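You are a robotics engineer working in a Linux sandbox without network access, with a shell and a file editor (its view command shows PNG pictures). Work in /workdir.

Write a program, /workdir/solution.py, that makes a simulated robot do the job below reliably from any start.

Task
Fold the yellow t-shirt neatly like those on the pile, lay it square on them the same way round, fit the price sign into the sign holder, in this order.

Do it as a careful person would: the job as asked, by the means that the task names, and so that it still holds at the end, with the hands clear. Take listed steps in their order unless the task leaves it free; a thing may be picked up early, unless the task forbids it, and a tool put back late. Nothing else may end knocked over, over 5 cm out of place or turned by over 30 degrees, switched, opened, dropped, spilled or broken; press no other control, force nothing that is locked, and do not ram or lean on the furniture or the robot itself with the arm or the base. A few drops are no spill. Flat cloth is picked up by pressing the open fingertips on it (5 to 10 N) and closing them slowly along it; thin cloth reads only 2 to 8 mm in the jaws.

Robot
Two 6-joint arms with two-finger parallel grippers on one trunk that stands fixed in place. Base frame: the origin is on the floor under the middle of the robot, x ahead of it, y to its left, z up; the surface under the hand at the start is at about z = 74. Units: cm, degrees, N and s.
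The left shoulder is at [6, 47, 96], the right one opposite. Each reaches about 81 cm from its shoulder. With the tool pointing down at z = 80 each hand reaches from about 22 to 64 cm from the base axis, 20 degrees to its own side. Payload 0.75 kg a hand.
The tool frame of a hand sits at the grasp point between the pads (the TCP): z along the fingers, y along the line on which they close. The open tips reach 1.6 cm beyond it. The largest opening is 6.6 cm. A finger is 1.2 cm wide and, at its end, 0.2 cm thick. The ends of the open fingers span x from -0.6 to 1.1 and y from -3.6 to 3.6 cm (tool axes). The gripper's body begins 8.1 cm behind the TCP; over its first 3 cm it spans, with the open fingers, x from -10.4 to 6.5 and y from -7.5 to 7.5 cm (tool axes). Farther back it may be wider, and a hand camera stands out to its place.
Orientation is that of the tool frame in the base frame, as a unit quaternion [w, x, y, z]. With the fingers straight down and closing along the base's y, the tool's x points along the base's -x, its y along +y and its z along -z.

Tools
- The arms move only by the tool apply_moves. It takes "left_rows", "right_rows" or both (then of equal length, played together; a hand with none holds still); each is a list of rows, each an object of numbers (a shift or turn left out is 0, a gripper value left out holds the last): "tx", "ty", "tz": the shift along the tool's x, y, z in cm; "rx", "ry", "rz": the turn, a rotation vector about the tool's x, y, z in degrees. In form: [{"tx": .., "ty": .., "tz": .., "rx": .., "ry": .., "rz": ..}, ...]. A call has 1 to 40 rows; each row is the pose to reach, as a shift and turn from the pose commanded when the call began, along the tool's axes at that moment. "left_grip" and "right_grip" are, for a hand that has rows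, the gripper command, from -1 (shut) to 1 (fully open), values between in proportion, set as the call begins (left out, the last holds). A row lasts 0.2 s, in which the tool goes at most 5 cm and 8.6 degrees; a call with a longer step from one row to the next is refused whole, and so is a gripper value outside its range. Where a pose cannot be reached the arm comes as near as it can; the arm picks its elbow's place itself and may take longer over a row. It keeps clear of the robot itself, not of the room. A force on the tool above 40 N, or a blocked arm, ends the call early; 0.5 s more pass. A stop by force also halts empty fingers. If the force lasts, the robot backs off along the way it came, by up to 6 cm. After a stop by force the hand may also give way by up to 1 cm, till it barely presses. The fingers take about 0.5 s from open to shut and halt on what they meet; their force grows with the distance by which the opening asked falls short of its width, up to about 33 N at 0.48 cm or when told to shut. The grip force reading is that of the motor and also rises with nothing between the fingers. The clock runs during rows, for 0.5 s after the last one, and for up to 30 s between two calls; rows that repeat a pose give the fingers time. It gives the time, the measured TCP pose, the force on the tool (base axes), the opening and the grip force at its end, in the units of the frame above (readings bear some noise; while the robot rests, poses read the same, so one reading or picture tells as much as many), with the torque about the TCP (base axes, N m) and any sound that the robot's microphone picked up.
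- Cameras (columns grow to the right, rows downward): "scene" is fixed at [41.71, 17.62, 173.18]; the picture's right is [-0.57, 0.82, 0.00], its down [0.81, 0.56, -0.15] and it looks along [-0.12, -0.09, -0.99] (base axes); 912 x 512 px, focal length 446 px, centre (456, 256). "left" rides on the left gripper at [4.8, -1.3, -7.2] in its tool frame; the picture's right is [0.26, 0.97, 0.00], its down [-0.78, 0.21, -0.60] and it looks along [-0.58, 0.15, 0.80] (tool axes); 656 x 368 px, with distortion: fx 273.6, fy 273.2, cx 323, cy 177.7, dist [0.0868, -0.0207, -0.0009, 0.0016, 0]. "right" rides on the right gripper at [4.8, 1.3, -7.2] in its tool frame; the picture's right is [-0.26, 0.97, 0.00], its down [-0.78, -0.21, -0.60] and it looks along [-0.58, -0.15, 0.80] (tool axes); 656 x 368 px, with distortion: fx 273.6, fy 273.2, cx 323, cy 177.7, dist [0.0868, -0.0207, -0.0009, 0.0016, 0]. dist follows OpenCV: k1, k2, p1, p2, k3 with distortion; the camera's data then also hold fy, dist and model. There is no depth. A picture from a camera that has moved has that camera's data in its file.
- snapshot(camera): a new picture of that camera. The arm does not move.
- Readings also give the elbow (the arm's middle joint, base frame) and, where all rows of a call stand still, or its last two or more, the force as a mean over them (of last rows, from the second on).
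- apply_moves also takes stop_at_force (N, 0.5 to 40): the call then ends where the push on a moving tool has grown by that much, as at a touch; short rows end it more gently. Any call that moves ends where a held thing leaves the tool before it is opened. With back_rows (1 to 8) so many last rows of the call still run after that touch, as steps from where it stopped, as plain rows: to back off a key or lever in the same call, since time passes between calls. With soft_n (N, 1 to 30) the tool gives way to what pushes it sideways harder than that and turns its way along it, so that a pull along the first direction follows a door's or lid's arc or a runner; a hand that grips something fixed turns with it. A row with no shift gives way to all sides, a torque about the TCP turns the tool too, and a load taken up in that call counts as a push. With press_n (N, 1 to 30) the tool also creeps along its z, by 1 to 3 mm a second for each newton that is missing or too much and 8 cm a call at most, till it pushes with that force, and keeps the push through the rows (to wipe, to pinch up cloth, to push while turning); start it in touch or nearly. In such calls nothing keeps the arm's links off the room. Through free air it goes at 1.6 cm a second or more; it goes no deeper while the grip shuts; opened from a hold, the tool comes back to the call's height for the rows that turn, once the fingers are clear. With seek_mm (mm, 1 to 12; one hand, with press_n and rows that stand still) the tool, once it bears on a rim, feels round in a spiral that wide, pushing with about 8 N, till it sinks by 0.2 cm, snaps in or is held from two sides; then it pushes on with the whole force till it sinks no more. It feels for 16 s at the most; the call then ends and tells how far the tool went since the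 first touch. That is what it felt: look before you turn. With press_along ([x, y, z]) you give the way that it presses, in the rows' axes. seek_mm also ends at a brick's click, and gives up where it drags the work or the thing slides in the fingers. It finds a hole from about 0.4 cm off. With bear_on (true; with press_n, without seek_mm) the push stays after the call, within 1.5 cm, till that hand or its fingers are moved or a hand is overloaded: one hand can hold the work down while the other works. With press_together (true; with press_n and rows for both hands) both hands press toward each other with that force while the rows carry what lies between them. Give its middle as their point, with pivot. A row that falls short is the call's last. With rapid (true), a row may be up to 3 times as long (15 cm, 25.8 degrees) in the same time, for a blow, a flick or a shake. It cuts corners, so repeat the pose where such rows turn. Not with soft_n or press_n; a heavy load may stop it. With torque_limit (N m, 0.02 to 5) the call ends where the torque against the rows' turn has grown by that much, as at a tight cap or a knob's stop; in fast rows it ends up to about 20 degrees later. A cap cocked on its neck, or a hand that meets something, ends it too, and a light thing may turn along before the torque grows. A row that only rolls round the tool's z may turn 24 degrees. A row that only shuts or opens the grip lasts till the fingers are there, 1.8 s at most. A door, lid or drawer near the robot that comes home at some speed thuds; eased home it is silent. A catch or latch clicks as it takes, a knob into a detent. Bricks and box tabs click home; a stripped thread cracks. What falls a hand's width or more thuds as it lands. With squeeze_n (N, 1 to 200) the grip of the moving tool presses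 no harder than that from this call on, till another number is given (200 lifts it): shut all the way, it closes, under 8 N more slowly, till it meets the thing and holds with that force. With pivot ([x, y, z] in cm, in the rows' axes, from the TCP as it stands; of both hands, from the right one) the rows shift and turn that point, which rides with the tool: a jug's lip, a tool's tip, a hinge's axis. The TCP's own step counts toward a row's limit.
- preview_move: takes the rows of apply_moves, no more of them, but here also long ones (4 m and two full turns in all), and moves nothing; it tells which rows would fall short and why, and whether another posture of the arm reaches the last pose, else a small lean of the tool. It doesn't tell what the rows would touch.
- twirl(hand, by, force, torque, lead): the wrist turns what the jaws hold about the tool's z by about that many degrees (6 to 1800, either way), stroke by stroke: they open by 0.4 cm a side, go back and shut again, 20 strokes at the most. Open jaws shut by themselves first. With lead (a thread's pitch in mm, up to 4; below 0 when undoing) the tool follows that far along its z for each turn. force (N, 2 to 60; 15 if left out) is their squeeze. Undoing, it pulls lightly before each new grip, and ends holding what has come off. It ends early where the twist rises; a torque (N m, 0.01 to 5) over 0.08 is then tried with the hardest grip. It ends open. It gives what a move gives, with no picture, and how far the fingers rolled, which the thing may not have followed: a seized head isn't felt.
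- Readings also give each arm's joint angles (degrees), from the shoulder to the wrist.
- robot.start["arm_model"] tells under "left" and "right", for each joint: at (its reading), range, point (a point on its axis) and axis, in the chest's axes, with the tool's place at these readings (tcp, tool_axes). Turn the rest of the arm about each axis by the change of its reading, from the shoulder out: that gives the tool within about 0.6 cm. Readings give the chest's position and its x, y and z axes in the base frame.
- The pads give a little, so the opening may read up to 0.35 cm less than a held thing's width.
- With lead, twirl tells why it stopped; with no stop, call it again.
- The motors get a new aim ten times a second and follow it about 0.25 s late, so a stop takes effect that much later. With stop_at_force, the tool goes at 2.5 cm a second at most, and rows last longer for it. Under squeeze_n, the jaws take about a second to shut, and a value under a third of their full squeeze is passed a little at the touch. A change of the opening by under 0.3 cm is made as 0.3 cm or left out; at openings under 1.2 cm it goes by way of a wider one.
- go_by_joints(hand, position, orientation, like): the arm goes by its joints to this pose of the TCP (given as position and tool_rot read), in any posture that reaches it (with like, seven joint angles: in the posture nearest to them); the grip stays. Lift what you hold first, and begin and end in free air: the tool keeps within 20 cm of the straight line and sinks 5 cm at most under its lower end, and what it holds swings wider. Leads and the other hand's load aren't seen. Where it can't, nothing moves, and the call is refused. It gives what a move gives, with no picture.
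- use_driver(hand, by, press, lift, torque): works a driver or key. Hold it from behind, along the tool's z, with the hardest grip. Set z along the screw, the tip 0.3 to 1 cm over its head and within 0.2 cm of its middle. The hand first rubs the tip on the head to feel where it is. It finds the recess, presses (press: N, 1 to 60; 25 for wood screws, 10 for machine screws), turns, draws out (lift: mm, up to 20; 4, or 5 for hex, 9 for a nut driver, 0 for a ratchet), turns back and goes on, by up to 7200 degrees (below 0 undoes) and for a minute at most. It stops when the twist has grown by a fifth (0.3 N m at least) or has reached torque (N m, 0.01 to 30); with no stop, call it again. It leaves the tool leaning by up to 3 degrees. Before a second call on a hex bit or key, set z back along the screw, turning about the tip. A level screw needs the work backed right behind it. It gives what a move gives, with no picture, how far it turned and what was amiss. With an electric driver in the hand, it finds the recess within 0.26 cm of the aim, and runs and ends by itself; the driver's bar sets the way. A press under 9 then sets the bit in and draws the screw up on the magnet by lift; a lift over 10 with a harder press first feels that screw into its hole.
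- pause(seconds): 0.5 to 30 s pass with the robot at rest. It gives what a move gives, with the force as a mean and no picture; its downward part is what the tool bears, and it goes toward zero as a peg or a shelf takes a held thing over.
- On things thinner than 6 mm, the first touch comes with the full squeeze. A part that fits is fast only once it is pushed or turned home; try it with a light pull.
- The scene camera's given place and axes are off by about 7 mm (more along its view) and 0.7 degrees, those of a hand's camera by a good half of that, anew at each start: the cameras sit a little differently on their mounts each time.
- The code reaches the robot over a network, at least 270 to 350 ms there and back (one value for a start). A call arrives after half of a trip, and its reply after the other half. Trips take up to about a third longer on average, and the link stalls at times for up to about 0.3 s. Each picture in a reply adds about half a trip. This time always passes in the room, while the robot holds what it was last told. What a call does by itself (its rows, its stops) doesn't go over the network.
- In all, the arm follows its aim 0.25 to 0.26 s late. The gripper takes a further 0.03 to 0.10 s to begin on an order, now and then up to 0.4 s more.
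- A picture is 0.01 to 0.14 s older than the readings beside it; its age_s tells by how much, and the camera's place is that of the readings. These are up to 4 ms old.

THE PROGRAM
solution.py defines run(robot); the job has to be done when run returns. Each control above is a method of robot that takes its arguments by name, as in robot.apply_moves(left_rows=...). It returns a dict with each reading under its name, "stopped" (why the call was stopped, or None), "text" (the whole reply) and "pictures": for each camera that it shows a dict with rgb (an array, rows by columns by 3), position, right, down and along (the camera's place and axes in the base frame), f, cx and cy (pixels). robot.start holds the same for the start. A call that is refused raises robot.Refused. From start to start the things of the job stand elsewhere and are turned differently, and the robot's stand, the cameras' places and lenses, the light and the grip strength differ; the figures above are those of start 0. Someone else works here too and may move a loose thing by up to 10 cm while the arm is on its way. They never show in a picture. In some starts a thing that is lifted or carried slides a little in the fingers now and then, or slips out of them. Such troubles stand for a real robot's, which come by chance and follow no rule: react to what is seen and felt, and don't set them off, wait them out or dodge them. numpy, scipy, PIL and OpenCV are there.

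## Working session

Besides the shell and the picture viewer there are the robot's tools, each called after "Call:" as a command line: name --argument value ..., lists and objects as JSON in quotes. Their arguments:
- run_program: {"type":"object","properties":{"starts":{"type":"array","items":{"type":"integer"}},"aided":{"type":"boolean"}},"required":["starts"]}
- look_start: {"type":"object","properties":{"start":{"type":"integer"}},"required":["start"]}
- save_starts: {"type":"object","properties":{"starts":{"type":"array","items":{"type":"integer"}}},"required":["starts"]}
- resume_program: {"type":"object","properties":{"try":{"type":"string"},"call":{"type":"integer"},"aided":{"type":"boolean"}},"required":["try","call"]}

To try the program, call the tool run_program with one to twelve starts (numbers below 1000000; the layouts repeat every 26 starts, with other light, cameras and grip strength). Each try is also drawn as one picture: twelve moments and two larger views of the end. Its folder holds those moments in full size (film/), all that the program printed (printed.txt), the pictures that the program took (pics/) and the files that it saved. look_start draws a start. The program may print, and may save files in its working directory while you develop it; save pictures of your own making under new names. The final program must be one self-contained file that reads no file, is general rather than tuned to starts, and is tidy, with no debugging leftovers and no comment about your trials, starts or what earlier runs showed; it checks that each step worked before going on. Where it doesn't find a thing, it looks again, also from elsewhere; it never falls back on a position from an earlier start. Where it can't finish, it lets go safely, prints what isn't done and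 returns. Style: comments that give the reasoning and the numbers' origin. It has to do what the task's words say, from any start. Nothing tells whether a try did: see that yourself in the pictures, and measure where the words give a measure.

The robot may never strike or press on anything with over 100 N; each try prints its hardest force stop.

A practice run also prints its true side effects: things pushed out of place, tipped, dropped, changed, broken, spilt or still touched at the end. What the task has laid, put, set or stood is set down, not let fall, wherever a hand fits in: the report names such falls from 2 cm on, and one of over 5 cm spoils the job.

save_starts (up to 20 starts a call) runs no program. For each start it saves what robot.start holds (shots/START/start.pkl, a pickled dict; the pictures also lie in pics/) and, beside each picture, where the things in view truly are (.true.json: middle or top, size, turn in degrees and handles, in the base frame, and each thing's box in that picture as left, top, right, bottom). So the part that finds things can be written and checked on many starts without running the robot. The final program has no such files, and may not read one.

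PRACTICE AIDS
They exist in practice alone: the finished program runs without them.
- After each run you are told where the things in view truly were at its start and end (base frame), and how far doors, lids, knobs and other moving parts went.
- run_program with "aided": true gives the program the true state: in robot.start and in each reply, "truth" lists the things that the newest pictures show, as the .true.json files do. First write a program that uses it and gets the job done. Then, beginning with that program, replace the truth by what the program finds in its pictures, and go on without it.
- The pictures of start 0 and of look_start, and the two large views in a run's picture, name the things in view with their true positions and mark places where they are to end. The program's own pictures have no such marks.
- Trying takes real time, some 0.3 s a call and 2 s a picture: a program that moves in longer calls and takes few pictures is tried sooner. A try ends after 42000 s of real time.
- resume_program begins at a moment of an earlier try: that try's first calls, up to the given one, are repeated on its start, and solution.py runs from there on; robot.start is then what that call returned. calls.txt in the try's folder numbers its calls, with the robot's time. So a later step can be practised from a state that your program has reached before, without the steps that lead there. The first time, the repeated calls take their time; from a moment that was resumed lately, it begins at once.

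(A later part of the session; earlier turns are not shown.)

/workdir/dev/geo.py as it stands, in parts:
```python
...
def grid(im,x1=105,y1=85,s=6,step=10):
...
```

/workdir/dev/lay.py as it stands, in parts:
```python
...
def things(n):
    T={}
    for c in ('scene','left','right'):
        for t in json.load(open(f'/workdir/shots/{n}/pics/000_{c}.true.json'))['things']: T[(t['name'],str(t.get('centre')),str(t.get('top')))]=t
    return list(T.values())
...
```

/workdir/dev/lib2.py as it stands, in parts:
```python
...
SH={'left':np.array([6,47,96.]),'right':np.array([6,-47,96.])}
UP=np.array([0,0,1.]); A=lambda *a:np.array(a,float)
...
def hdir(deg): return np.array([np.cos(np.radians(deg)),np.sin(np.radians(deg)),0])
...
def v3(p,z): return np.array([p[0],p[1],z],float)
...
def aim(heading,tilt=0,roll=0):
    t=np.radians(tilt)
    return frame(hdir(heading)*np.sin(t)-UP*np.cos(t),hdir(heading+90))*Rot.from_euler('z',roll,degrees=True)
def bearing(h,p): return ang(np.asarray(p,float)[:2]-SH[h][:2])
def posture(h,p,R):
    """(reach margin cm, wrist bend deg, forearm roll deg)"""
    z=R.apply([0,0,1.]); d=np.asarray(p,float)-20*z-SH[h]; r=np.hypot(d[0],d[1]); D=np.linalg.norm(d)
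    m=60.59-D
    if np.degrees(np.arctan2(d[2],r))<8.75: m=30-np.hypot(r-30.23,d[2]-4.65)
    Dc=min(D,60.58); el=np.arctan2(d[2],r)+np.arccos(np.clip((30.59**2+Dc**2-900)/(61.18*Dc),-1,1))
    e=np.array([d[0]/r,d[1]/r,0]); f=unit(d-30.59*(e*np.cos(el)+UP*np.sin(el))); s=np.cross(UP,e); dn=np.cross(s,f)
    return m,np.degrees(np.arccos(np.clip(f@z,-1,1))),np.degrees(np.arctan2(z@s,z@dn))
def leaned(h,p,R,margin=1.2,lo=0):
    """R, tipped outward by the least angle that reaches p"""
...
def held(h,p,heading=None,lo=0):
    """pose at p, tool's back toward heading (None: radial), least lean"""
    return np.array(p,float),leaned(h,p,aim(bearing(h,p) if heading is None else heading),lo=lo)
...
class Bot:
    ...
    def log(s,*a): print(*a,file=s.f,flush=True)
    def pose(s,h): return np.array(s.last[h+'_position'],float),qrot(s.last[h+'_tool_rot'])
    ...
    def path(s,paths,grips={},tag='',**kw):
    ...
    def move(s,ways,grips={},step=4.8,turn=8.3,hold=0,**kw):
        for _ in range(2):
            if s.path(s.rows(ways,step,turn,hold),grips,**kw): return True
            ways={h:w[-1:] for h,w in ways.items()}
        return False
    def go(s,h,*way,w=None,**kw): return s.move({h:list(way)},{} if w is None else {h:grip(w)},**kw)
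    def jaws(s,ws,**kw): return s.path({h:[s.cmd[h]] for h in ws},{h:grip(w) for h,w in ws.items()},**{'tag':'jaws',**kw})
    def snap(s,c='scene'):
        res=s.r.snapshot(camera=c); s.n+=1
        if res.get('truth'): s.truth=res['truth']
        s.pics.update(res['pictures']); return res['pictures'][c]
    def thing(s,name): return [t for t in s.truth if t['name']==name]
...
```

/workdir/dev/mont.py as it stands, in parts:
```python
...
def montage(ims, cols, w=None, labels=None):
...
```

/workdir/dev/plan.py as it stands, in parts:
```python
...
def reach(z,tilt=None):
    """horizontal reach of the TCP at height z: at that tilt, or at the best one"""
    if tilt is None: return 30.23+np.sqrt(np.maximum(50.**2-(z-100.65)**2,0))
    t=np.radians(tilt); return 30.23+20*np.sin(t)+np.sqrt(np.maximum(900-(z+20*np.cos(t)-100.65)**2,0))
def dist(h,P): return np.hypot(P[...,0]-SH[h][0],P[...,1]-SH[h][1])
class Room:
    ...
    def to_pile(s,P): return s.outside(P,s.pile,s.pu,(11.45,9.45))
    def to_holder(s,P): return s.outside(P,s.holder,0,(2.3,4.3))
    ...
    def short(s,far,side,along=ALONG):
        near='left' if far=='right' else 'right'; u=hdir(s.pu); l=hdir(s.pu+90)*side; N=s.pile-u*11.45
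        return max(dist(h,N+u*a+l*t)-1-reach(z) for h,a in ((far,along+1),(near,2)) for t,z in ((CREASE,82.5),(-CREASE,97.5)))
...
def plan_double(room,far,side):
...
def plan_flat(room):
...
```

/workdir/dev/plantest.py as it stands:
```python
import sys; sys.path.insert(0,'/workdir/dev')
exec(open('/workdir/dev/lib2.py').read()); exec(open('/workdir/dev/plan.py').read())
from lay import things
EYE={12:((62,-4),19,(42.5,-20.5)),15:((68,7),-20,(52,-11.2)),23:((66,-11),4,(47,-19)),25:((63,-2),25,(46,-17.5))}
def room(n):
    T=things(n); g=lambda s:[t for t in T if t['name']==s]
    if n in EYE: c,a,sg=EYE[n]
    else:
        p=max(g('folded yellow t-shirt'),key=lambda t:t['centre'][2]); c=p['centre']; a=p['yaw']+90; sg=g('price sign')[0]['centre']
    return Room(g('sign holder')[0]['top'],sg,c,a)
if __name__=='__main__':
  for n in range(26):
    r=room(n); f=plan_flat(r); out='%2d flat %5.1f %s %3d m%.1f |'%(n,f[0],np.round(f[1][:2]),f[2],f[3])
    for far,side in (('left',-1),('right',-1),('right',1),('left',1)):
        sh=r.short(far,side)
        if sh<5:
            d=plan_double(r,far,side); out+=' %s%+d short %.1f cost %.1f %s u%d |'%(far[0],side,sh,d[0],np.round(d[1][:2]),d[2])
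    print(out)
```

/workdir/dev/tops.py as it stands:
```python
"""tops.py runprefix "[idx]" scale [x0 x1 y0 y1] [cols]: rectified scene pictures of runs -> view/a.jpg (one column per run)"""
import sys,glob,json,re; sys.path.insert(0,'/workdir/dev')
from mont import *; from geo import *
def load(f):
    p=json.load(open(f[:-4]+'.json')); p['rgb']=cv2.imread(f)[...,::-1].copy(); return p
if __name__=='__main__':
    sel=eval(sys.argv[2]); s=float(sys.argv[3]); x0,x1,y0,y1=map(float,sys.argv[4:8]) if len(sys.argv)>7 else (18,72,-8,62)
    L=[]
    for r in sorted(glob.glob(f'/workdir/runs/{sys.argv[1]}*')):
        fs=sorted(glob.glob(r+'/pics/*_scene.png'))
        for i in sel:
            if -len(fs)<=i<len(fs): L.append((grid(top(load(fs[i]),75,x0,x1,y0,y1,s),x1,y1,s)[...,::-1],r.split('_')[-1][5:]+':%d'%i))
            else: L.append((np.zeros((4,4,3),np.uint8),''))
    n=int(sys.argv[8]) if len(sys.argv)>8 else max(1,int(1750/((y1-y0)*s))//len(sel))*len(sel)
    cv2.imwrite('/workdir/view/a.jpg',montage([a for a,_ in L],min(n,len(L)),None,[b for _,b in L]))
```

```bash
cd /workdir; grep -H "held thing left" runs/*/log.txt | cut -c1-230; python3 - <<E
import json,numpy as np,sys
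sys.path.insert(0,'dev')
from lay import things
for n in range(20):
    a=json.load(open(f'shots/{n}/pics/000_scene.json')); b=json.load(open(f'shots/{n+26}/pics/000_scene.json'))
    g=lambda n,s:[t for t in things(n) if t['name']==s]
    print(n,np.round(a['position']),np.round(a['right'],2)[:2],round(a['f']),'|',np.round(b['position']),np.round(b['right'],2)[:2],round(b['f']),'|',[g(k,'sign holder')[0]['top'][:2] if g(k,'sign holder') else None for k in (n,n+26)],[g(k,'yellow t-shirt')[0]['centre'][:2] for k in (n,n+26)])
E
```

```text
runs/008_start19/log.txt:[3 grip t=6.2 w=56] stopped in row 1 (left hand): the held thing left the tool; the commanded pose is now the measured one l [60.7 17.  77.4] e[ 0.2 -0.1  0.4] 0.7 Fz1.9 o1.54 g10.4 q[ 0 66  0] ['stopped i
runs/008_start2/log.txt:[3 grip t=6.5 w=61] stopped in row 1 (left hand): the held thing left the tool; the commanded pose is now the measured one l [54.1 14.2 77.8] e[ 0.2 -0.4  0.8] 0.8 Fz2.6 o1.58 g10.8 q[ 0 74  0] ['stopped in
runs/011_start1/log.txt:[3 jaws t=6.0 w=64] l [55.2 22.3 77.6] e[ 0.6 -0.2  0.6] Fz0.1 o1.58 g4.9 q[ 0 65  0] ['stopped in row 1 (left hand): the held thing left the tool; the commanded pose is now the measured one']
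runs/011_start16/log.txt:[3 jaws t=6.1 w=69] l [57.5 33.3 77.7] e[ 0.4 -0.4  0.7] Fz1.7 o1.3 g16.6 q[ 0 62  0] ['stopped in row 1 (left hand): the held thing left the tool; the commanded pose is now the measured one']
runs/011_start19/log.txt:[3 jaws t=6.3 w=78] l [60.7 17.  77.4] e[ 0.2 -0.1  0.4] Fz3.3 o1.48 g9.8 q[ 0 65  0] ['stopped in row 1 (left hand): the held thing left the tool; the commanded pose is now the measured one']
runs/011_start2/log.txt:[3 jaws t=6.1 w=78] l [54.1 14.3 77.8] e[ 0.2 -0.3  0.8] Fz2.5 o1.55 g11.7 q[ 1 74  0] ['stopped in row 1 (left hand): the held thing left the tool; the commanded pose is now the measured one']
runs/011_start22/log.txt:[4 slide t=7.4 w=106] l [52.8 29.4 76.8] e[10.3  5.2 -0.7] Fz3.9 o1.6 g3.2 q[ 0 57  2] ['stopped in row 3 (left hand): the held thing left the tool; the commanded pose is now the measured one']
runs/011_start8/log.txt:[3 jaws t=6.1 w=67] l [55.4 25.7 77.5] e[ 0.2 -0.1  0.5] Fz2.3 o1.61 g7.3 q[ 0 63  0] ['stopped in row 1 (left hand): the held thing left the tool; the commanded pose is now the measured one']
runs/012_start1/log.txt:[3 jaws t=6.2 w=54] l [55.2 22.3 77.6] e[ 0.6 -0.2  0.6] Fz0.4 o1.15 g21.6 q[ 0 65  0] ['stopped in row 1 (left hand): the held thing left the tool; the commanded pose is now the measured one']
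runs/012_start1/log.txt:[12 hang t=27.6 w=265] r [40.6  9.2 78.1] e[ -1.4   1.2 -17.9] Fz-2.0 o0.29 g32.7 q[ 0 48  0] | l [42.9 26.5 97.4] e[  0.9  10.5 -41.6] Fz-1.7 o0.0 g25.5 q[  4  62 -28] ['stopped in row 6 (left hand): the h
runs/012_start16/log.txt:[3 jaws t=6.0 w=55] l [57.3 33.4 77.6] e[ 0.2 -0.3  0.6] Fz2.0 o1.3 g19.5 q[ 0 62  0] ['stopped in row 1 (left hand): the held thing left the tool; the commanded pose is now the measured one']
runs/012_start22/log.txt:[4 slide t=6.8 w=72] l [62.3 33.9 77.4] e[19.8  9.7 -0.1] Fz0.9 o1.37 g3.1 q[ 0 72  0] ['stopped in row 2 (left hand): the held thing left the tool; the commanded pose is now the measured one']
runs/012_start6/log.txt:[12 hang t=30.6 w=310] r [41.8  8.  92.6] e[-0.1 -0.  -3.4] Fz0.8 o0.22 g24.2 q[ 0 65  0] | l [ 42.6  16.2 134.9] e[ 0.6  0.2 -4.1] Fz-1.0 o0.0 g18.7 q[ 0 42  0] ['stopped in row 16 (left hand): the held th
runs/013_start0/log.txt:[23 lift t=65.5 w=1034] r [36.2 18.  83.9] e[  5.2  -0.5 -29.1] Fz-1.8 o0.36 g4.3 q[ 0 36 -1] | l [28.3 46.2 86.1] e[ -7.3 -10.6 -26.9] Fz-2.8 o0.0 g19.9 q[  1  48 -93] ['stopped in row 4 (left hand): the h
runs/013_start5/log.txt:[3 jaws t=6.2 w=83] l [54.  39.  77.5] e[ 0.2 -0.2  0.5] Fz1.4 o1.5 g8.5 q[ 0 54  0] ['stopped in row 1 (left hand): the held thing left the tool; the commanded pose is now the measured one']
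runs/013_start5/log.txt:[4 slide t=9.3 w=192] l [42.9 24.5 77.1] e[ 0.4  0.3 -0.4] Fz3.3 o1.36 g9.9 q[ -1  47 -34] ['stopped in row 7 (left hand): the held thing left the tool; the commanded pose is now the measured one']
runs/013_start6/log.txt:[12 hang t=29.6 w=490] r [41.8  7.9 92.6] e[-0.2 -0.1 -3.3] Fz-1.7 o0.22 g24.2 q[ 0 66  0] | l [ 42.7  15.9 136. ] e[ 0.7 -0.1 -3.1] Fz0.7 o0.0 g18.7 q[ 0 40  0] ['stopped in row 17 (left hand): the held th
runs/014_start11/log.txt:[24 lift t=66.6 w=1127] r [ 41.3  16.1 109.6] e[ 0.2  0.6 -2.4] Fz1.6 o0.1 g0.0 q[ 0 39 -1] | l [ 71.5  38.6 110.4] e[ 0.  -0.6 -1.6] Fz-2.7 o0.31 g29.9 q[-1 59 45] ['stops so far: 1, the hardest at 45 N',
runs/014_start22/log.txt:[4 slide t=6.8 w=113] l [62.3 33.9 77.4] e[19.8  9.7 -0.1] Fz0.9 o1.37 g3.1 q[ 0 72  0] ['stopped in row 2 (left hand): the held thing left the tool; the commanded pose is now the measured one']
runs/014_start5/log.txt:[3 jaws t=6.1 w=81] l [54.  39.  77.5] e[ 0.2 -0.2  0.5] Fz2.6 o1.5 g8.4 q[ 0 54  0] ['stopped in row 1 (left hand): the held thing left the tool; the commanded pose is now the measured one']
runs/014_start5/log.txt:[4 slide t=9.1 w=183] l [42.9 24.6 77.1] e[ 0.4  0.3 -0.4] Fz4.0 o1.5 g4.5 q[ -1  47 -34] ['stopped in row 7 (left hand): the held thing left the tool; the commanded pose is now the measured one']
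runs/014_start8/log.txt:[3 jaws t=6.2 w=84] l [55.4 25.6 77.6] e[ 0.2 -0.2  0.6] Fz2.0 o1.51 g8.6 q[ 0 63  0] ['stopped in row 1 (left hand): the held thing left the tool; the commanded pose is now the measured one']
runs/016_start22/log.txt:[4 slide t=6.8 w=88] l [62.3 33.9 77.4] e[20.4  8.6 -0.2] Fz1.0 o1.37 g3.1 q[ 0 72  0] ['stopped in row 2 (left hand): the held thing left the tool; the commanded pose is now the measured one']
0 [ 42.  18. 173.] [-0.57  0.82] 446 | [  2.  -3. 205.] [ 0.49 -0.87] 676 | [[33.5, 1.0], [33.5, 1.0]] [[47.8, 38.2], [47.8, 38.2]]
1 [ 41.   4. 173.] [0.72 0.7 ] 703 | [ 58.  30. 166.] [-0.72  0.69] 511 | [[38.5, -4.0], [38.5, -4.0]] [[54.6, 22.5], [54.6, 22.5]]
2 [ 11. -18. 169.] [ 0.56 -0.83] 504 | [ 71.  16. 198.] [-0.48  0.88] 703 | [[33.5, -19.0], [33.5, -19.0]] [[53.9, 14.6], [53.9, 14.6]]
3 [ 68.  -1. 171.] [0.01 1.  ] 664 | [ 53. -25. 172.] [0.79 0.62] 703 | [[38.5, -14.0], [38.5, -14.0]] [[61.9, 24.0], [61.9, 24.0]]
4 [ 50.   2. 176.] [0.67 0.75] 703 | [ 28.  28. 176.] [-0.81 -0.59] 703 | [[38.5, 6.0], [38.5, 6.0]] [[59.2, 42.2], [59.2, 42.2]]
5 [ 62.   0. 170.] [0.57 0.82] 703 | [ 65.  10. 170.] [0.2  0.98] 703 | [[38.5, 1.0], [38.5, 1.0]] [[53.8, 39.2], [53.8, 39.2]]
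6 [ 61.  20. 168.] [-0.43  0.9 ] 523 | [ 35. -25. 166.] [1.   0.08] 627 | [[38.5, -4.0], [38.5, -4.0]] [[59.9, 24.5], [59.9, 24.5]]
7 [ 45.   0. 174.] [0.21 0.98] 703 | [ 53.  10. 172.] [-0.41  0.91] 511 | [[38.5, -14.0], [38.5, -14.0]] [[61.1, 19.9], [61.1, 19.9]]
8 [ 42. -21. 209.] [0.86 0.51] 703 | [ 49.  22. 171.] [-0.7   0.71] 484 | [[33.5, -14.0], [33.5, -14.0]] [[55.2, 25.8], [55.2, 25.8]]
9 [ 61.   3. 174.] [0.19 0.98] 703 | [ 41. -17. 175.] [0.94 0.34] 703 | [[38.5, -4.0], [38.5, -4.0]] [[61.3, 32.9], [61.3, 32.9]]
10 [ 68.  15. 169.] [-0.19  0.98] 703 | [ 46.  15. 175.] [-0.63  0.78] 496 | [[38.5, -4.0], [38.5, -4.0]] [[62.5, 32.0], [62.5, 32.0]]
11 [ 44.  28. 171.] [-0.94  0.33] 499 | [ 32.  36. 169.] [-0.97 -0.25] 631 | [[38.5, -4.0], [38.5, -4.0]] [[52.9, 33.4], [52.9, 33.3]]
12 [ 57.  21. 170.] [-0.64  0.77] 521 | [ 39.  26. 172.] [-0.96  0.28] 557 | [[33.5, -9.0], [33.5, -9.0]] [[57.2, 28.2], [57.2, 28.2]]
13 [ 53.   5. 173.] [0.43 0.9 ] 703 | [ 39.  29. 171.] [-1. -0.] 655 | [[38.5, -4.0], [38.5, -4.0]] [[61.2, 29.7], [61.2, 29.7]]
14 [ 66.  -2. 170.] [0.4  0.91] 703 | [ 49.  28. 171.] [-0.86  0.52] 477 | [[38.5, -4.0], [38.5, -4.0]] [[52.5, 30.1], [52.5, 30.0]]
15 [ 80.   7. 201.] [0.1 1. ] 703 | [  2. -25. 188.] [ 0.21 -0.98] 703 | [[38.5, 1.0], [38.5, 1.0]] [[53.2, 30.0], [53.2, 30.0]]
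16 [ 34.  29. 173.] [-1.    0.02] 607 | [ 14.   4. 173.] [ 0.51 -0.86] 444 | [[33.5, 1.0], [33.5, 1.0]] [[57.1, 33.7], [57.1, 33.7]]
17 [ 65.  19. 171.] [-0.43  0.9 ] 532 | [ 61.   7. 172.] [0.28 0.96] 703 | [[43.5, -4.0], [43.5, -4.0]] [[64.7, 35.2], [64.7, 35.3]]
18 [ 57.  11. 173.] [0.02 1.  ] 703 | [ 65.  22. 170.] [-0.69  0.73] 485 | [[43.5, 1.0], [43.5, 1.0]] [[56.0, 39.6], [56.0, 39.6]]
19 [ 32. -14. 206.] [ 0.99 -0.11] 703 | [ 52.  -7. 170.] [0.55 0.84] 703 | [[38.5, -14.0], [38.5, -14.0]] [[60.5, 17.1], [60.5, 17.2]]
```

```bash
cd /workdir; cat dev/mont.py; cat > dev/cover.py <<'E'
import sys; sys.path.insert(0,'/workdir/dev')
from tops import *
from plantest import *
L=[]
for n in map(int,sys.argv[1:]):
    p=load(f'/workdir/shots/{n}/pics/000_scene.png'); s=3.4; x0,x1,y0,y1=15,85,-38,62
    im=grid(top(p,75,x0,x1,y0,y1,s),x1,y1,s); r=room(n%26)
    px=lambda P:np.round(np.stack([(y1-P[:,1])*s,(x1-P[:,0])*s],1)).astype(np.int32)
    _,H,U,m=plan_flat(r); u=hdir(U); l=hdir(U+90)
    cv2.polylines(im,[px(np.array([H+l*15.5,H-l*15.5,H-l*15.5+u*22,H+l*15.5+u*22]))],True,(255,0,0),1)
    far,side=min((('left',-1),('right',-1),('right',1)),key=lambda k:r.short(*k)+(k[1]>0)*2)
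    _,H,U,m=plan_double(r,far,side); u=hdir(U); l=hdir(U+90)
    cv2.polylines(im,[px(np.array([H+l*15.5,H-l*15.5,H-l*15.5+u*19,H+u*22,H+l*15.5+u*19]))],True,(0,255,255),1)
    L.append((im[...,::-1],str(n)))
cv2.imwrite('/workdir/view/a.jpg',montage([a for a,_ in L],5,None,[b for _,b in L]))
E
python3 dev/cover.py $(seq 26 45)
```

```text
import cv2, numpy as np, sys
def montage(ims, cols, w=None, labels=None):
    out=[]
    for i,im in enumerate(ims):
        if isinstance(im,str): im=cv2.imread(im)
        if w: im=cv2.resize(im,(w,int(im.shape[0]*w/im.shape[1])),interpolation=cv2.INTER_AREA)
        im=im.copy()
        if labels: cv2.putText(im,str(labels[i]),(5,18),cv2.FONT_HERSHEY_SIMPLEX,0.6,(255,255,255),2)
        out.append(im)
    H=max(i.shape[0] for i in out); W=max(i.shape[1] for i in out)
    rows=(len(out)+cols-1)//cols
    M=np.zeros((rows*H,cols*W,3),np.uint8)
    for i,im in enumerate(out):
        r,c=divmod(i,cols); M[r*H:r*H+im.shape[0],c*W:c*W+im.shape[1]]=im
    return M
```

View /workdir/view/a.jpg

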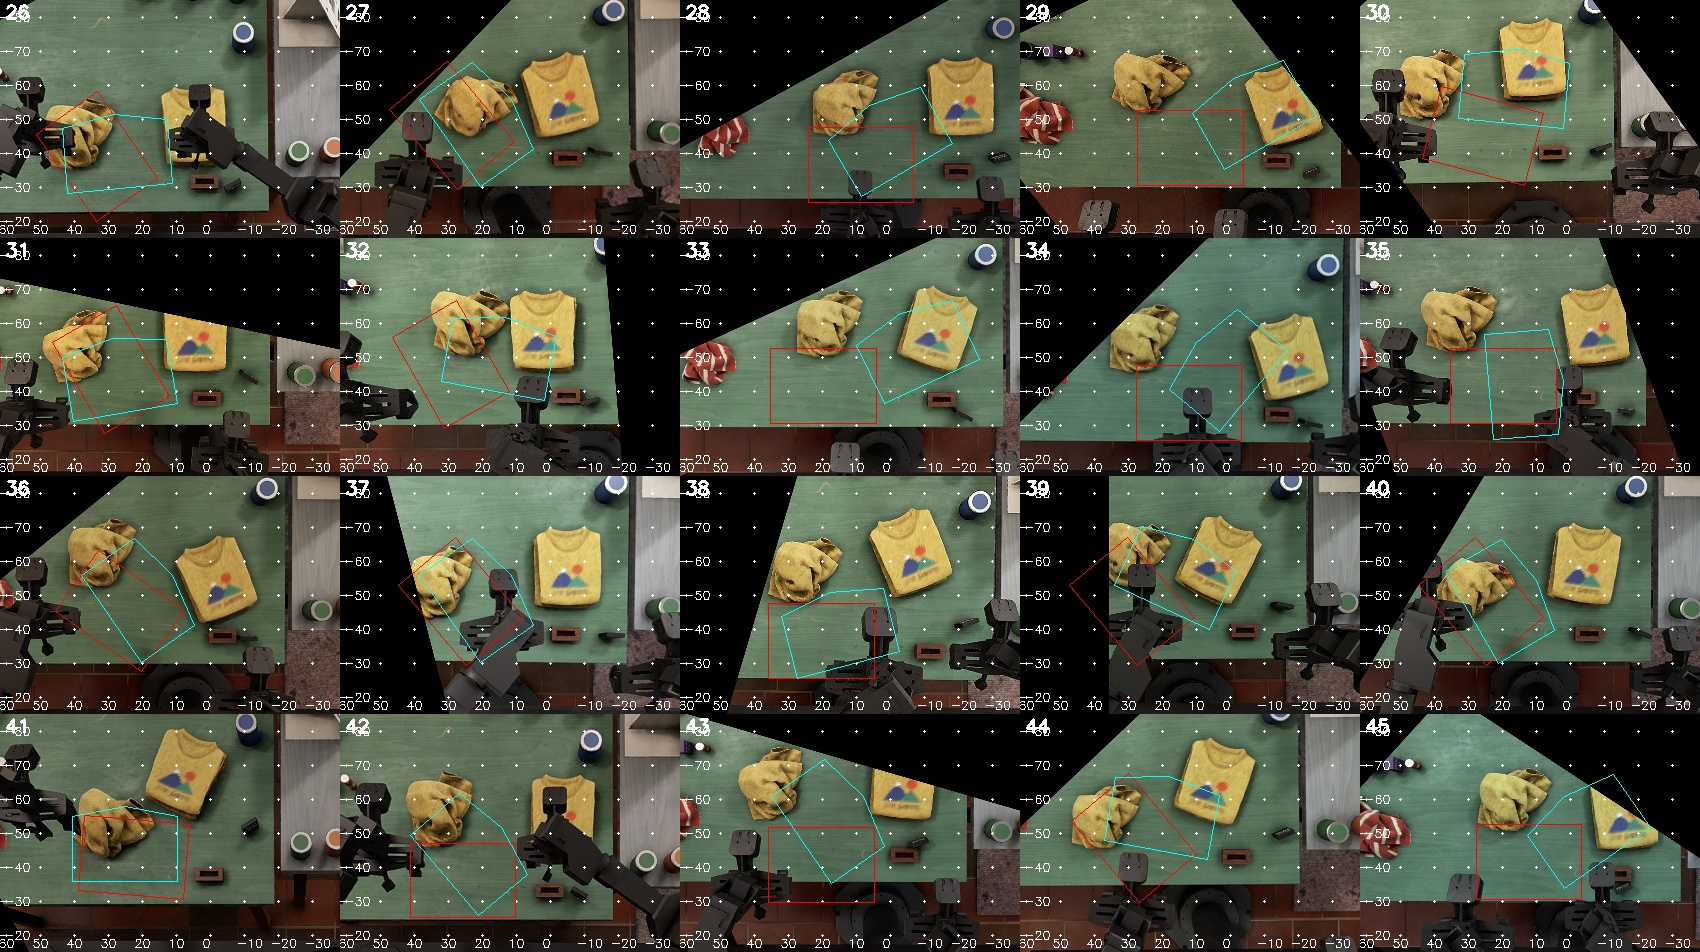

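```bash
cd /workdir; cat > dev/shift.py <<'E'
import sys; sys.path.insert(0,'/workdir/dev')
from plantest import *
import copy
def short(c,a,far,side):
    near='left' if far=='right' else 'right'; u=hdir(a); l=hdir(a+90)*side; N=c-u*11.45
    return max(dist(h,N+u*k+l*t)+1.0-reach(z)-.8 for h,k in ((far,18.5),(near,2.5)) for t,z in ((9.3,82.5),(-10,97.5),(5,116)))
def clear(r):
    C=np.array([r.pile+hdir(r.pu)*11.45*i+hdir(r.pu+90)*9.45*j for i in(-1,1) for j in (-1,1)])
    H=np.array([r.holder+A(2.3*i,4.3*j,0) for i in(-1,1) for j in (-1,0,1)])
    return min(r.to_holder(C).min(),r.to_pile(H).min(),r.to_pile(r.sign)-3,C[:,1].min()-(r.holder[1]-18)+1)
for n in range(26):
    r=room(n); out='%2d H%s P%s %3d'%(n,r.holder[:2],np.round(r.pile[:2]),r.pu)
    for far,side in (('left',-1),('right',-1),('right',1)):
        best=(99,)
        for dx in np.arange(-12,3,1.):
          for dy in np.arange(-14,15,1.):
            if np.hypot(dx,dy)>best[0]: continue
            for da in (0,-8,8,-16,16):
                q=copy.copy(r); q.pile=r.pile+A(dx,dy,0); q.pu=r.pu+da; c=np.hypot(dx,dy)+abs(da)/16
                if c<best[0] and short(q.pile,q.pu,far,side)<0 and (c==0 or clear(q)>.7): best=(c,dx,dy,da,q)
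        if best[0]<99:
            d=plan_double(best[4],far,side); out+=' | %s%+d (%3d,%3d,%3d) %4.1f D%5.1f u%3d'%(far[0],side,*best[1:4],np.hypot(*best[1:3]),d[0],d[2])
        else: out+=' | none'+' '*33
    print(out)
E
python3 dev/shift.py
```

```text
 0 H[33.5  1. ] P[50.  4.]   4 | l-1 (  0,  0,  0)  0.0 D -4.2 u  5 | r-1 (  0,  0,  0)  0.0 D -0.9 u  5 | r+1 ( -1, -2,  8)  2.2 D  1.8 u-25
 1 H[38.5 -4. ] P[57. -2.]  14 | l-1 ( -4,  4,  8)  5.7 D -3.7 u 10 | r-1 (  0,  0,  0)  0.0 D -2.2 u-55 | r+1 ( -1, -1, 16)  1.4 D  3.8 u-80
 2 H[ 33.5 -19. ] P[ 56. -20.]   2 | l-1 (-12, 14,-16) 18.4 D -1.8 u-15 | r-1 ( -3,  6,-16)  6.7 D -4.5 u-15 | r+1 ( -1,  4,-16)  4.1 D -3.0 u-35
 3 H[ 38.5 -14. ] P[ 55. -16.]  18 | none                                  | r-1 ( -2,  7,-16)  7.3 D -3.1 u-45 | r+1 ( -2,  4,-16)  4.5 D -1.3 u 60
 4 H[38.5  6. ] P[66. 12.]   4 | l-1 ( -5,  2, 16)  5.4 D  0.4 u -5 | r-1 (-10,-11, 16) 14.9 D  0.4 u-45 | none                                 
 5 H[38.5  1. ] P[58.  4.]   1 | l-1 ( -2,  1,  0)  2.2 D -3.1 u  5 | r-1 (  0, -6, 16)  6.0 D -1.4 u-55 | none                                 
 6 H[38.5 -4. ] P[58.  2.]   0 | l-1 ( -2,  2, -8)  2.8 D -3.4 u  5 | r-1 ( -3, -2,  0)  3.6 D -0.4 u-45 | r+1 ( -4, -5,  0)  6.4 D  3.6 u-85
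 7 H[ 38.5 -14. ] P[ 60. -13.] -18 | l-1 ( -9, 10,-16) 13.5 D -2.4 u  5 | r-1 (  0,  0,-16)  0.0 D -4.5 u-35 | r+1 (  0,  0,  0)  0.0 D -1.7 u 25
 8 H[ 33.5 -14. ] P[ 50. -16.]  16 | l-1 ( -3, 13,  0) 13.3 D -3.0 u 20 | r-1 ( -2,  4,-16)  4.5 D -4.1 u -5 | r+1 (  0,  2,-16)  2.0 D -2.2 u 30
 9 H[38.5 -4. ] P[60. -8.]   8 | l-1 ( -6, 11, -8) 12.5 D -3.6 u  5 | r-1 ( -1,  0,-16)  1.0 D -3.5 u-50 | r+1 ( -1, -1, -8)  1.4 D  0.9 u-85
10 H[38.5 -4. ] P[56. -2.]  22 | l-1 ( -2,  5,  0)  5.4 D -3.5 u 10 | r-1 (  0,  0,  0)  0.0 D -2.1 u-55 | r+1 (  0, -1,  0)  1.0 D  3.7 u-85
11 H[38.5 -4. ] P[58. -4.]   2 | l-1 ( -5,  6,  0)  7.8 D -4.0 u  0 | r-1 (  0,  0,  0)  0.0 D -2.6 u-55 | r+1 ( -2, -1,  0)  2.2 D  3.5 u-80
12 H[33.5 -9. ] P[62. -4.]  19 | l-1 ( -9,  6,  0) 10.8 D -4.0 u 20 | r-1 ( -3, -1,-16)  3.2 D -4.5 u  5 | r+1 ( -5, -1,  0)  5.1 D -0.2 u-20
13 H[38.5 -4. ] P[59.  3.] -26 | l-1 ( -2,  1,  0)  2.2 D -1.9 u-20 | r-1 ( -3, -3,-16)  4.2 D -2.0 u-40 | r+1 ( -2, -9,-16)  9.2 D  1.9 u-80
14 H[38.5 -4. ] P[59. -3.]  -9 | l-1 ( -3,  6,-16)  6.7 D -1.5 u-25 | r-1 ( -1, -1,  0)  1.4 D -1.6 u-65 | r+1 ( -3, -3,  0)  4.2 D  2.9 u-75
15 H[38.5  1. ] P[68.  7.] -20 | l-1 (-10,  0,  8) 10.0 D -2.0 u-10 | none                                  | none                                 
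16 H[33.5  1. ] P[56. -3.]  -1 | l-1 ( -4,  4,  0)  5.7 D -4.2 u  0 | r-1 (  0,  0,  0)  0.0 D -2.8 u-50 | r+1 ( -1, -1,  8)  1.4 D  3.4 u-85
17 H[43.5 -4. ] P[66. -4.]  -5 | l-1 ( -7, 12,  0) 13.9 D -1.5 u -5 | none                                  | none                                 
18 H[43.5  1. ] P[66.  7.] -19 | l-1 ( -7,  2, 16)  7.3 D -1.5 u -5 | none                                  | none                                 
19 H[ 38.5 -14. ] P[ 57. -16.]   7 | none                                  | r-1 ( -2,  5,-16)  5.4 D -3.9 u-35 | r+1 ( -2,  2,-16)  2.8 D -1.5 u 50
20 H[33.5 -9. ] P[65. -2.]  17 | l-1 ( -9,  8,  0) 12.0 D -3.0 u 25 | r-1 ( -6, -1, -8)  6.1 D -4.5 u 10 | r+1 ( -8, -3,  0)  8.5 D  0.4 u 65
21 H[38.5 -4. ] P[57. -2.] -12 | l-1 ( -2,  5,  0)  5.4 D -3.3 u  5 | r-1 ( -1,  0,  0)  1.0 D -1.0 u-20 | r+1 ( -2, -3,  8)  3.6 D  3.5 u-85
22 H[38.5 -4. ] P[61. -5.]  -7 | l-1 ( -5,  9, -8) 10.3 D -3.3 u  5 | r-1 ( -1, -1,  0)  1.4 D -2.8 u-55 | r+1 ( -3, -2,  8)  3.6 D  2.8 u-85
23 H[43.5 -9. ] P[ 66. -11.]   4 | none                                  | r-1 ( -5,  3,-16)  5.8 D -2.0 u-70 | none                                 
24 H[33.5  1. ] P[56.  6.]   2 | l-1 (  0,  0,  0)  0.0 D -4.1 u  5 | r-1 ( -4, -3,  0)  5.0 D -0.6 u-35 | none                                 
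25 H[43.5 -4. ] P[63. -2.]  25 | l-1 ( -6,  8,  8) 10.0 D -0.3 u -5 | none                                  | none                                 
```

```bash
cd /workdir
cat > dev/e13.py <<'E'
def slabs(b,tag):
    b.snap(); T=sorted(b.thing('folded yellow t-shirt'),key=lambda t:-t['centre'][2])
    b.log('  SLABS',tag,[(t['centre'],t['yaw']+90) for t in T],[(t.get('centre',t.get('top')),t['yaw'],t.get('tilt')) for t in b.thing('price sign')+b.thing('sign holder')]); return T
HOME={'left':(A(26,68,112),aim(50,10)),'right':(A(26,-68,112),aim(-50,10))}
def home(b,hands=SH):
    b.move({h:[(b.cmd[h][0]+UP*max(0,95-b.cmd[h][0][2]),leaned(h,b.cmd[h][0]+UP*max(0,95-b.cmd[h][0][2]),b.cmd[h][1])),held(h,v3(SH[h],110)+A(32,0,0)),HOME[h]] for h in hands},tag='home')
def tip(h,p,lo=20):
    q=np.array(p,float)
    for _ in range(3):
        _,R=held(h,q,lo=lo); q=p-1.6*R.apply([0,0,1.])
    return q,R
def squeeze(b,c0,a0,c1,a1,s,together):
    def at(f,w,z):
        c=c0+(c1-c0)*f; a=a0+(a1-a0)*f
        return {h:tip(h,v3(c+hdir(a)*s+hdir(a+90)*k*w,z)) for h,k in (('left',1),('right',-1))}
    J=lambda *L:{h:[x[h] for x in L] for h in SH}
    b.move(J(at(0,12,90),at(0,12,77.5)),{h:-1 for h in SH},tag='over')
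    e={h:b.pose(h)[0]-b.cmd[h][0] for h in SH}
    E=lambda W:{h:[(p-e[h]*A(0,0,1),R) for p,R in w] for h,w in W.items()}
    b.move(E(J(at(0,12,75.3))),step=1.2,tag='down')
    kw=dict(press_n=5,press_together=True) if together else {}
    w=9.6 if together else 8.4
    b.move(E(J(at(0,w,75.3))),step=.8,tag='close')
    if together: b.path({h:[b.cmd[h]]*6 for h in SH},tag='press',**kw)
    b.log('   F',b.last['left_ft_force'],b.last['right_ft_force'])
    b.move(E(J(*[at(f,w,75.3) for f in np.arange(1,9)/8])),step=1.2,tag='carry',**kw)
    b.log('   F',b.last['left_ft_force'],b.last['right_ft_force'])
    b.move(E(J(at(1,12,75.5),at(1,13,85))),step=2,tag='open'); home(b)
def main(b):
    home(b); T=slabs(b,'start')
    sg=b.thing('price sign')[0]; H=A(*b.thing('sign holder')[0]['top']); h='right'
    # sign
    c=A(*sg['centre']); hd=sg['yaw']; hd=hd+180*round((bearing(h,c)+20-hd)/180)
    R=aim(hd); b.log('sign',c,hd,posture(h,v3(c,78.5),R))
    b.go(h,held(h,v3(SH[h],108)+A(32,0,0)),held(h,v3(c,100)),(v3(c,90),leaned(h,v3(c,90),R)),w=4,tag='over'); b.snap('right')
    R=leaned(h,v3(c,78.3),R)
    b.go(h,(v3(c,83),leaned(h,v3(c,83),R)),tag='near'); b.snap('right'); e=b.pose(h)[0]-b.cmd[h][0]
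    b.go(h,(v3(c,78.6)-e,R),step=1.5,tag='down'); b.snap('right'); b.jaws({h:0},squeeze_n=15); b.snap('right')
    G=Rot.from_euler('z',90-hd,degrees=True)*R
    b.go(h,(v3(c,86),R),(v3(H,86)-hdir(90)*-3,G),tag='carry'); b.snap('right'); slabs(b,'held')
    b.go(h,(v3(H,83.2),G),step=1.5,hold=2,tag='hover'); b.snap('right'); slabs(b,'hover')
    e=b.pose(h)[0]-b.cmd[h][0]
    b.go(h,(v3(H,81.7)-e,G),step=.8,tag='hover'); b.snap('right'); slabs(b,'low')
    b.path({h:[b.cmd[h]]*10},tag='seek',press_n=8,seek_mm=8); b.snap('right'); slabs(b,'seek')
    b.jaws({h:3},squeeze_n=200); b.go(h,(b.cmd[h][0]+UP*8,G)); b.snap('right'); home(b,[h]); T=slabs(b,'done')
    # pile
    c=v3(T[0]['centre'],0); a=T[0]['yaw']+90
    s=-7 if c[1]>-10 else -9
    squeeze(b,c,a,c+A(-3,0,0),a-25,s,True); T=slabs(b,'together')
    c1=v3(T[0]['centre'],0); a1=T[0]['yaw']+90
    squeeze(b,c1,a1,c,a,s,False); T=slabs(b,'back')
    h='left' if c[1]>0 else 'right'; c=v3(T[0]['centre'],78.2)-hdir(a)*4
    b.go(h,held(h,v3(SH[h],108)+A(32,0,0)),tip(h,c+UP*10),tip(h,c+UP*1.5),tag='top')
    kw=dict(press_n=5,press_along=[float(x) for x in b.cmd[h][1].inv().apply(-UP)])
    b.path({h:[b.cmd[h]]*8},tag='press',**kw)
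    b.go(h,(b.cmd[h][0]-A(3,0,0),b.cmd[h][1]),step=.6,tag='drag',**kw); home(b,[h]); slabs(b,'topdrag')
E
cat dev/lib2.py dev/e13.py > solution.py; timeout 200 python3 dev/mock.py 18 17 2 4
```

```text
18 ok 81.5 ['REACH carry right -3.5', 'REACH hover right -1.2', 'REACH hover right -0.7', 'REACH seek right -0.7', 'REACH jaws right -0.7', 'REACH  right -1.8', 'REACH home right -0.5']
17 ok 79.7 []
2 ok 79.5 []
4 ok 82.5 ['REACH carry right -4.9', 'REACH hover right -2.1', 'REACH hover right -2.0', 'REACH seek right -2.0', 'REACH jaws right -2.0', 'REACH  right -3.1', 'REACH home right -1.2']
```

```bash
cd /workdir; python3 - <<'E'
s=open('dev/e13.py').read()
s=s.replace("R=aim(hd); b.log(","tilt=next(t for t in range(0,45,5) if posture(h,v3(H,86)+hdir(90)*3,aim(90,t))[0]>1); R=aim(hd,tilt); b.log(tilt,")
open('dev/e13.py','w').write(s)
E
cat dev/lib2.py dev/e13.py > solution.py; timeout 200 python3 dev/mock.py 18 17 2 4; grep sign /tmp/mock/log.txt | head -2
```

```text
18 ok 81.1 []
17 ok 79.7 []
2 ok 79.5 []
4 ok 81.3 []
20 sign [39.5 -7.9 76.5] 106.0 (np.float64(11.854672326306677), np.float64(47.11616376958223), np.float64(24.671243965397306))
```

Call:
run_program --starts '[18,17,2,4]' --aided true

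```text
start 18: the program ran to its end; ended at 55 s after 27 calls; force stops 0; side effects: none; picture: runs/020_start18/film.png
truly, at the start (base frame, cm): yellow t-shirt middle [56.0, 39.6, 77.2], its own corners (two of the hem, then the upper outer ends) [[47.8, 38.0, 74.2], [54.7, 40.0, 74.2], [61.0, 29.4, 74.1], [50.0, 46.9, 74.1]], the middle of its top edge [63.8, 37.3, 74.5], 19% lying open; price sign middle [50.3, -12.3, 76.5], turned -67.0 degrees; sign holder top [43.5, 1.0, 74.6], turned -90.0 degrees; lacquer tin middle [51.0, -26.0, 77.1], turned 0.0 degrees; folded yellow t-shirt middle [65.9, 6.9, 77.1], turned -109.0 degrees; folded yellow t-shirt middle [65.7, 7.5, 75.0], turned -112.0 degrees; lacquer tin middle [52.0, -36.0, 77.1], turned 0.0 degrees
truly, at the end (base frame, cm): yellow t-shirt middle [56.0, 39.6, 77.2], its own corners (two of the hem, then the upper outer ends) [[47.8, 38.0, 74.2], [54.7, 40.0, 74.2], [61.0, 29.4, 74.1], [50.0, 46.9, 74.1]], the middle of its top edge [63.8, 37.3, 74.5], 19% lying open; price sign middle [44.3, 3.0, 78.5], turned -87.0 degrees; sign holder top [43.5, 1.0, 74.6], turned -90.0 degrees
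EXC IndexError('list index out of range')

start 17: the program ran to its end; ended at 47 s after 27 calls; force stops 0; side effects: none; picture: runs/020_start17/film.png
truly, at the start (base frame, cm): yellow t-shirt middle [64.7, 35.2, 77.2], its own corners (two of the hem, then the upper outer ends) [[57.7, 30.7, 74.2], [63.3, 35.1, 74.2], [73.1, 27.6, 74.1], [56.5, 39.8, 74.1]], the middle of its top edge [72.8, 36.0, 74.5], 19% lying open; price sign middle [47.5, -8.2, 76.5], turned -71.0 degrees; sign holder top [43.5, -4.0, 74.6], turned -90.0 degrees; lacquer tin middle [51.0, -31.0, 77.1], turned 0.0 degrees; folded yellow t-shirt middle [65.8, -3.8, 77.1], turned -95.0 degrees; folded yellow t-shirt middle [65.6, -3.9, 75.0], turned -98.0 degrees; lacquer tin middle [52.0, -41.0, 77.1], turned 0.0 degrees
truly, at the end (base frame, cm): yellow t-shirt middle [64.7, 35.2, 77.2], its own corners (two of the hem, then the upper outer ends) [[57.7, 30.7, 74.2], [63.3, 35.1, 74.2], [73.1, 27.6, 74.1], [56.5, 39.8, 74.1]], the middle of its top edge [72.8, 36.0, 74.5], 19% lying open; price sign middle [43.6, -3.9, 77.7], turned -91.0 degrees; sign holder top [43.5, -4.0, 74.6], turned -90.0 degrees
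EXC IndexError('list index out of range')

start 2: the program ran to its end; ended at 42 s after 27 calls; force stops 0; side effects: none; picture: runs/020_start2/film.png
truly, at the start (base frame, cm): yellow t-shirt middle [53.9, 14.6, 77.2], its own corners (two of the hem, then the upper outer ends) [[45.9, 12.1, 74.2], [52.5, 14.8, 74.2], [60.0, 5.0, 74.1], [47.2, 21.2, 74.1]], the middle of its top edge [61.9, 13.2, 74.5], 19% lying open; price sign middle [37.7, -30.6, 76.5], turned -76.0 degrees; sign holder top [33.5, -19.0, 74.6], turned -90.0 degrees; folded yellow t-shirt middle [55.6, -19.7, 77.1], turned -88.0 degrees; folded yellow t-shirt middle [55.5, -19.4, 75.0], turned -91.0 degrees; lacquer tin middle [41.0, -46.0, 77.1], turned 0.0 degrees; lacquer tin middle [42.0, -56.0, 77.1], turned 0.0 degrees
truly, at the end (base frame, cm): yellow t-shirt middle [53.9, 14.6, 77.2], its own corners (two of the hem, then the upper outer ends) [[45.9, 12.1, 74.2], [52.5, 14.8, 74.2], [60.0, 5.0, 74.1], [47.2, 21.2, 74.1]], the middle of its top edge [61.9, 13.2, 74.5], 19% lying open; price sign middle [33.6, -19.1, 77.1], turned -90.0 degrees; sign holder top [33.5, -19.0, 74.6], turned -90.0 degrees; lacquer tin middle [40.5, -66.0, 77.1], turned 0.0 degrees; lacquer tin middle [42.0, -56.0, 77.1], turned 0.0 degrees; lacquer tin middle [41.0, -46.0, 77.1], turned 0.0 degrees; striped napkin middle [45.9, 51.3, 76.5], its own corners [[38.1, 52.8, 74.1], [42.0, 45.0, 74.2], [41.5, 42.2, 74.1], [56.1, 55.6, 75.0]], 19% lying open
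EXC IndexError('list index out of range')

start 4: the program ran to its end; ended at 47 s after 36 calls; force stops 0; side effects: none; picture: runs/020_start4/film.png
truly, at the start (base frame, cm): yellow t-shirt middle [59.2, 42.2, 77.2], its own corners (two of the hem, then the upper outer ends) [[51.1, 40.1, 74.2], [57.9, 42.5, 74.2], [64.9, 32.3, 74.1], [52.8, 49.1, 74.1]], the middle of its top edge [67.1, 40.4, 74.5], 19% lying open; price sign middle [39.5, -7.9, 76.5], turned -74.0 degrees; sign holder top [38.5, 6.0, 74.6], turned -90.0 degrees; lacquer tin middle [46.0, -21.0, 77.1], turned 0.0 degrees; folded yellow t-shirt middle [66.2, 11.5, 77.1], turned -86.0 degrees; folded yellow t-shirt middle [66.3, 12.0, 75.0], turned -89.0 degrees; lacquer tin middle [47.0, -31.0, 77.1], turned 0.0 degrees
truly, at the end (base frame, cm): yellow t-shirt middle [59.2, 42.2, 77.2], its own corners (two of the hem, then the upper outer ends) [[51.1, 40.1, 74.2], [57.9, 42.5, 74.2], [64.9, 32.3, 74.1], [52.8, 49.1, 74.1]], the middle of its top edge [67.1, 40.4, 74.5], 19% lying open; price sign middle [39.5, -7.9, 76.5], turned -74.0 degrees; sign holder top [38.5, 6.0, 74.6], turned -90.0 degrees; striped napkin middle [50.9, 76.3, 76.5], its own corners [[43.0, 77.8, 74.1], [47.0, 70.0, 74.2], [46.5, 67.3, 74.1], [61.0, 80.6, 75.0]], 19% lying open
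EXC IndexError('list index out of range')
```

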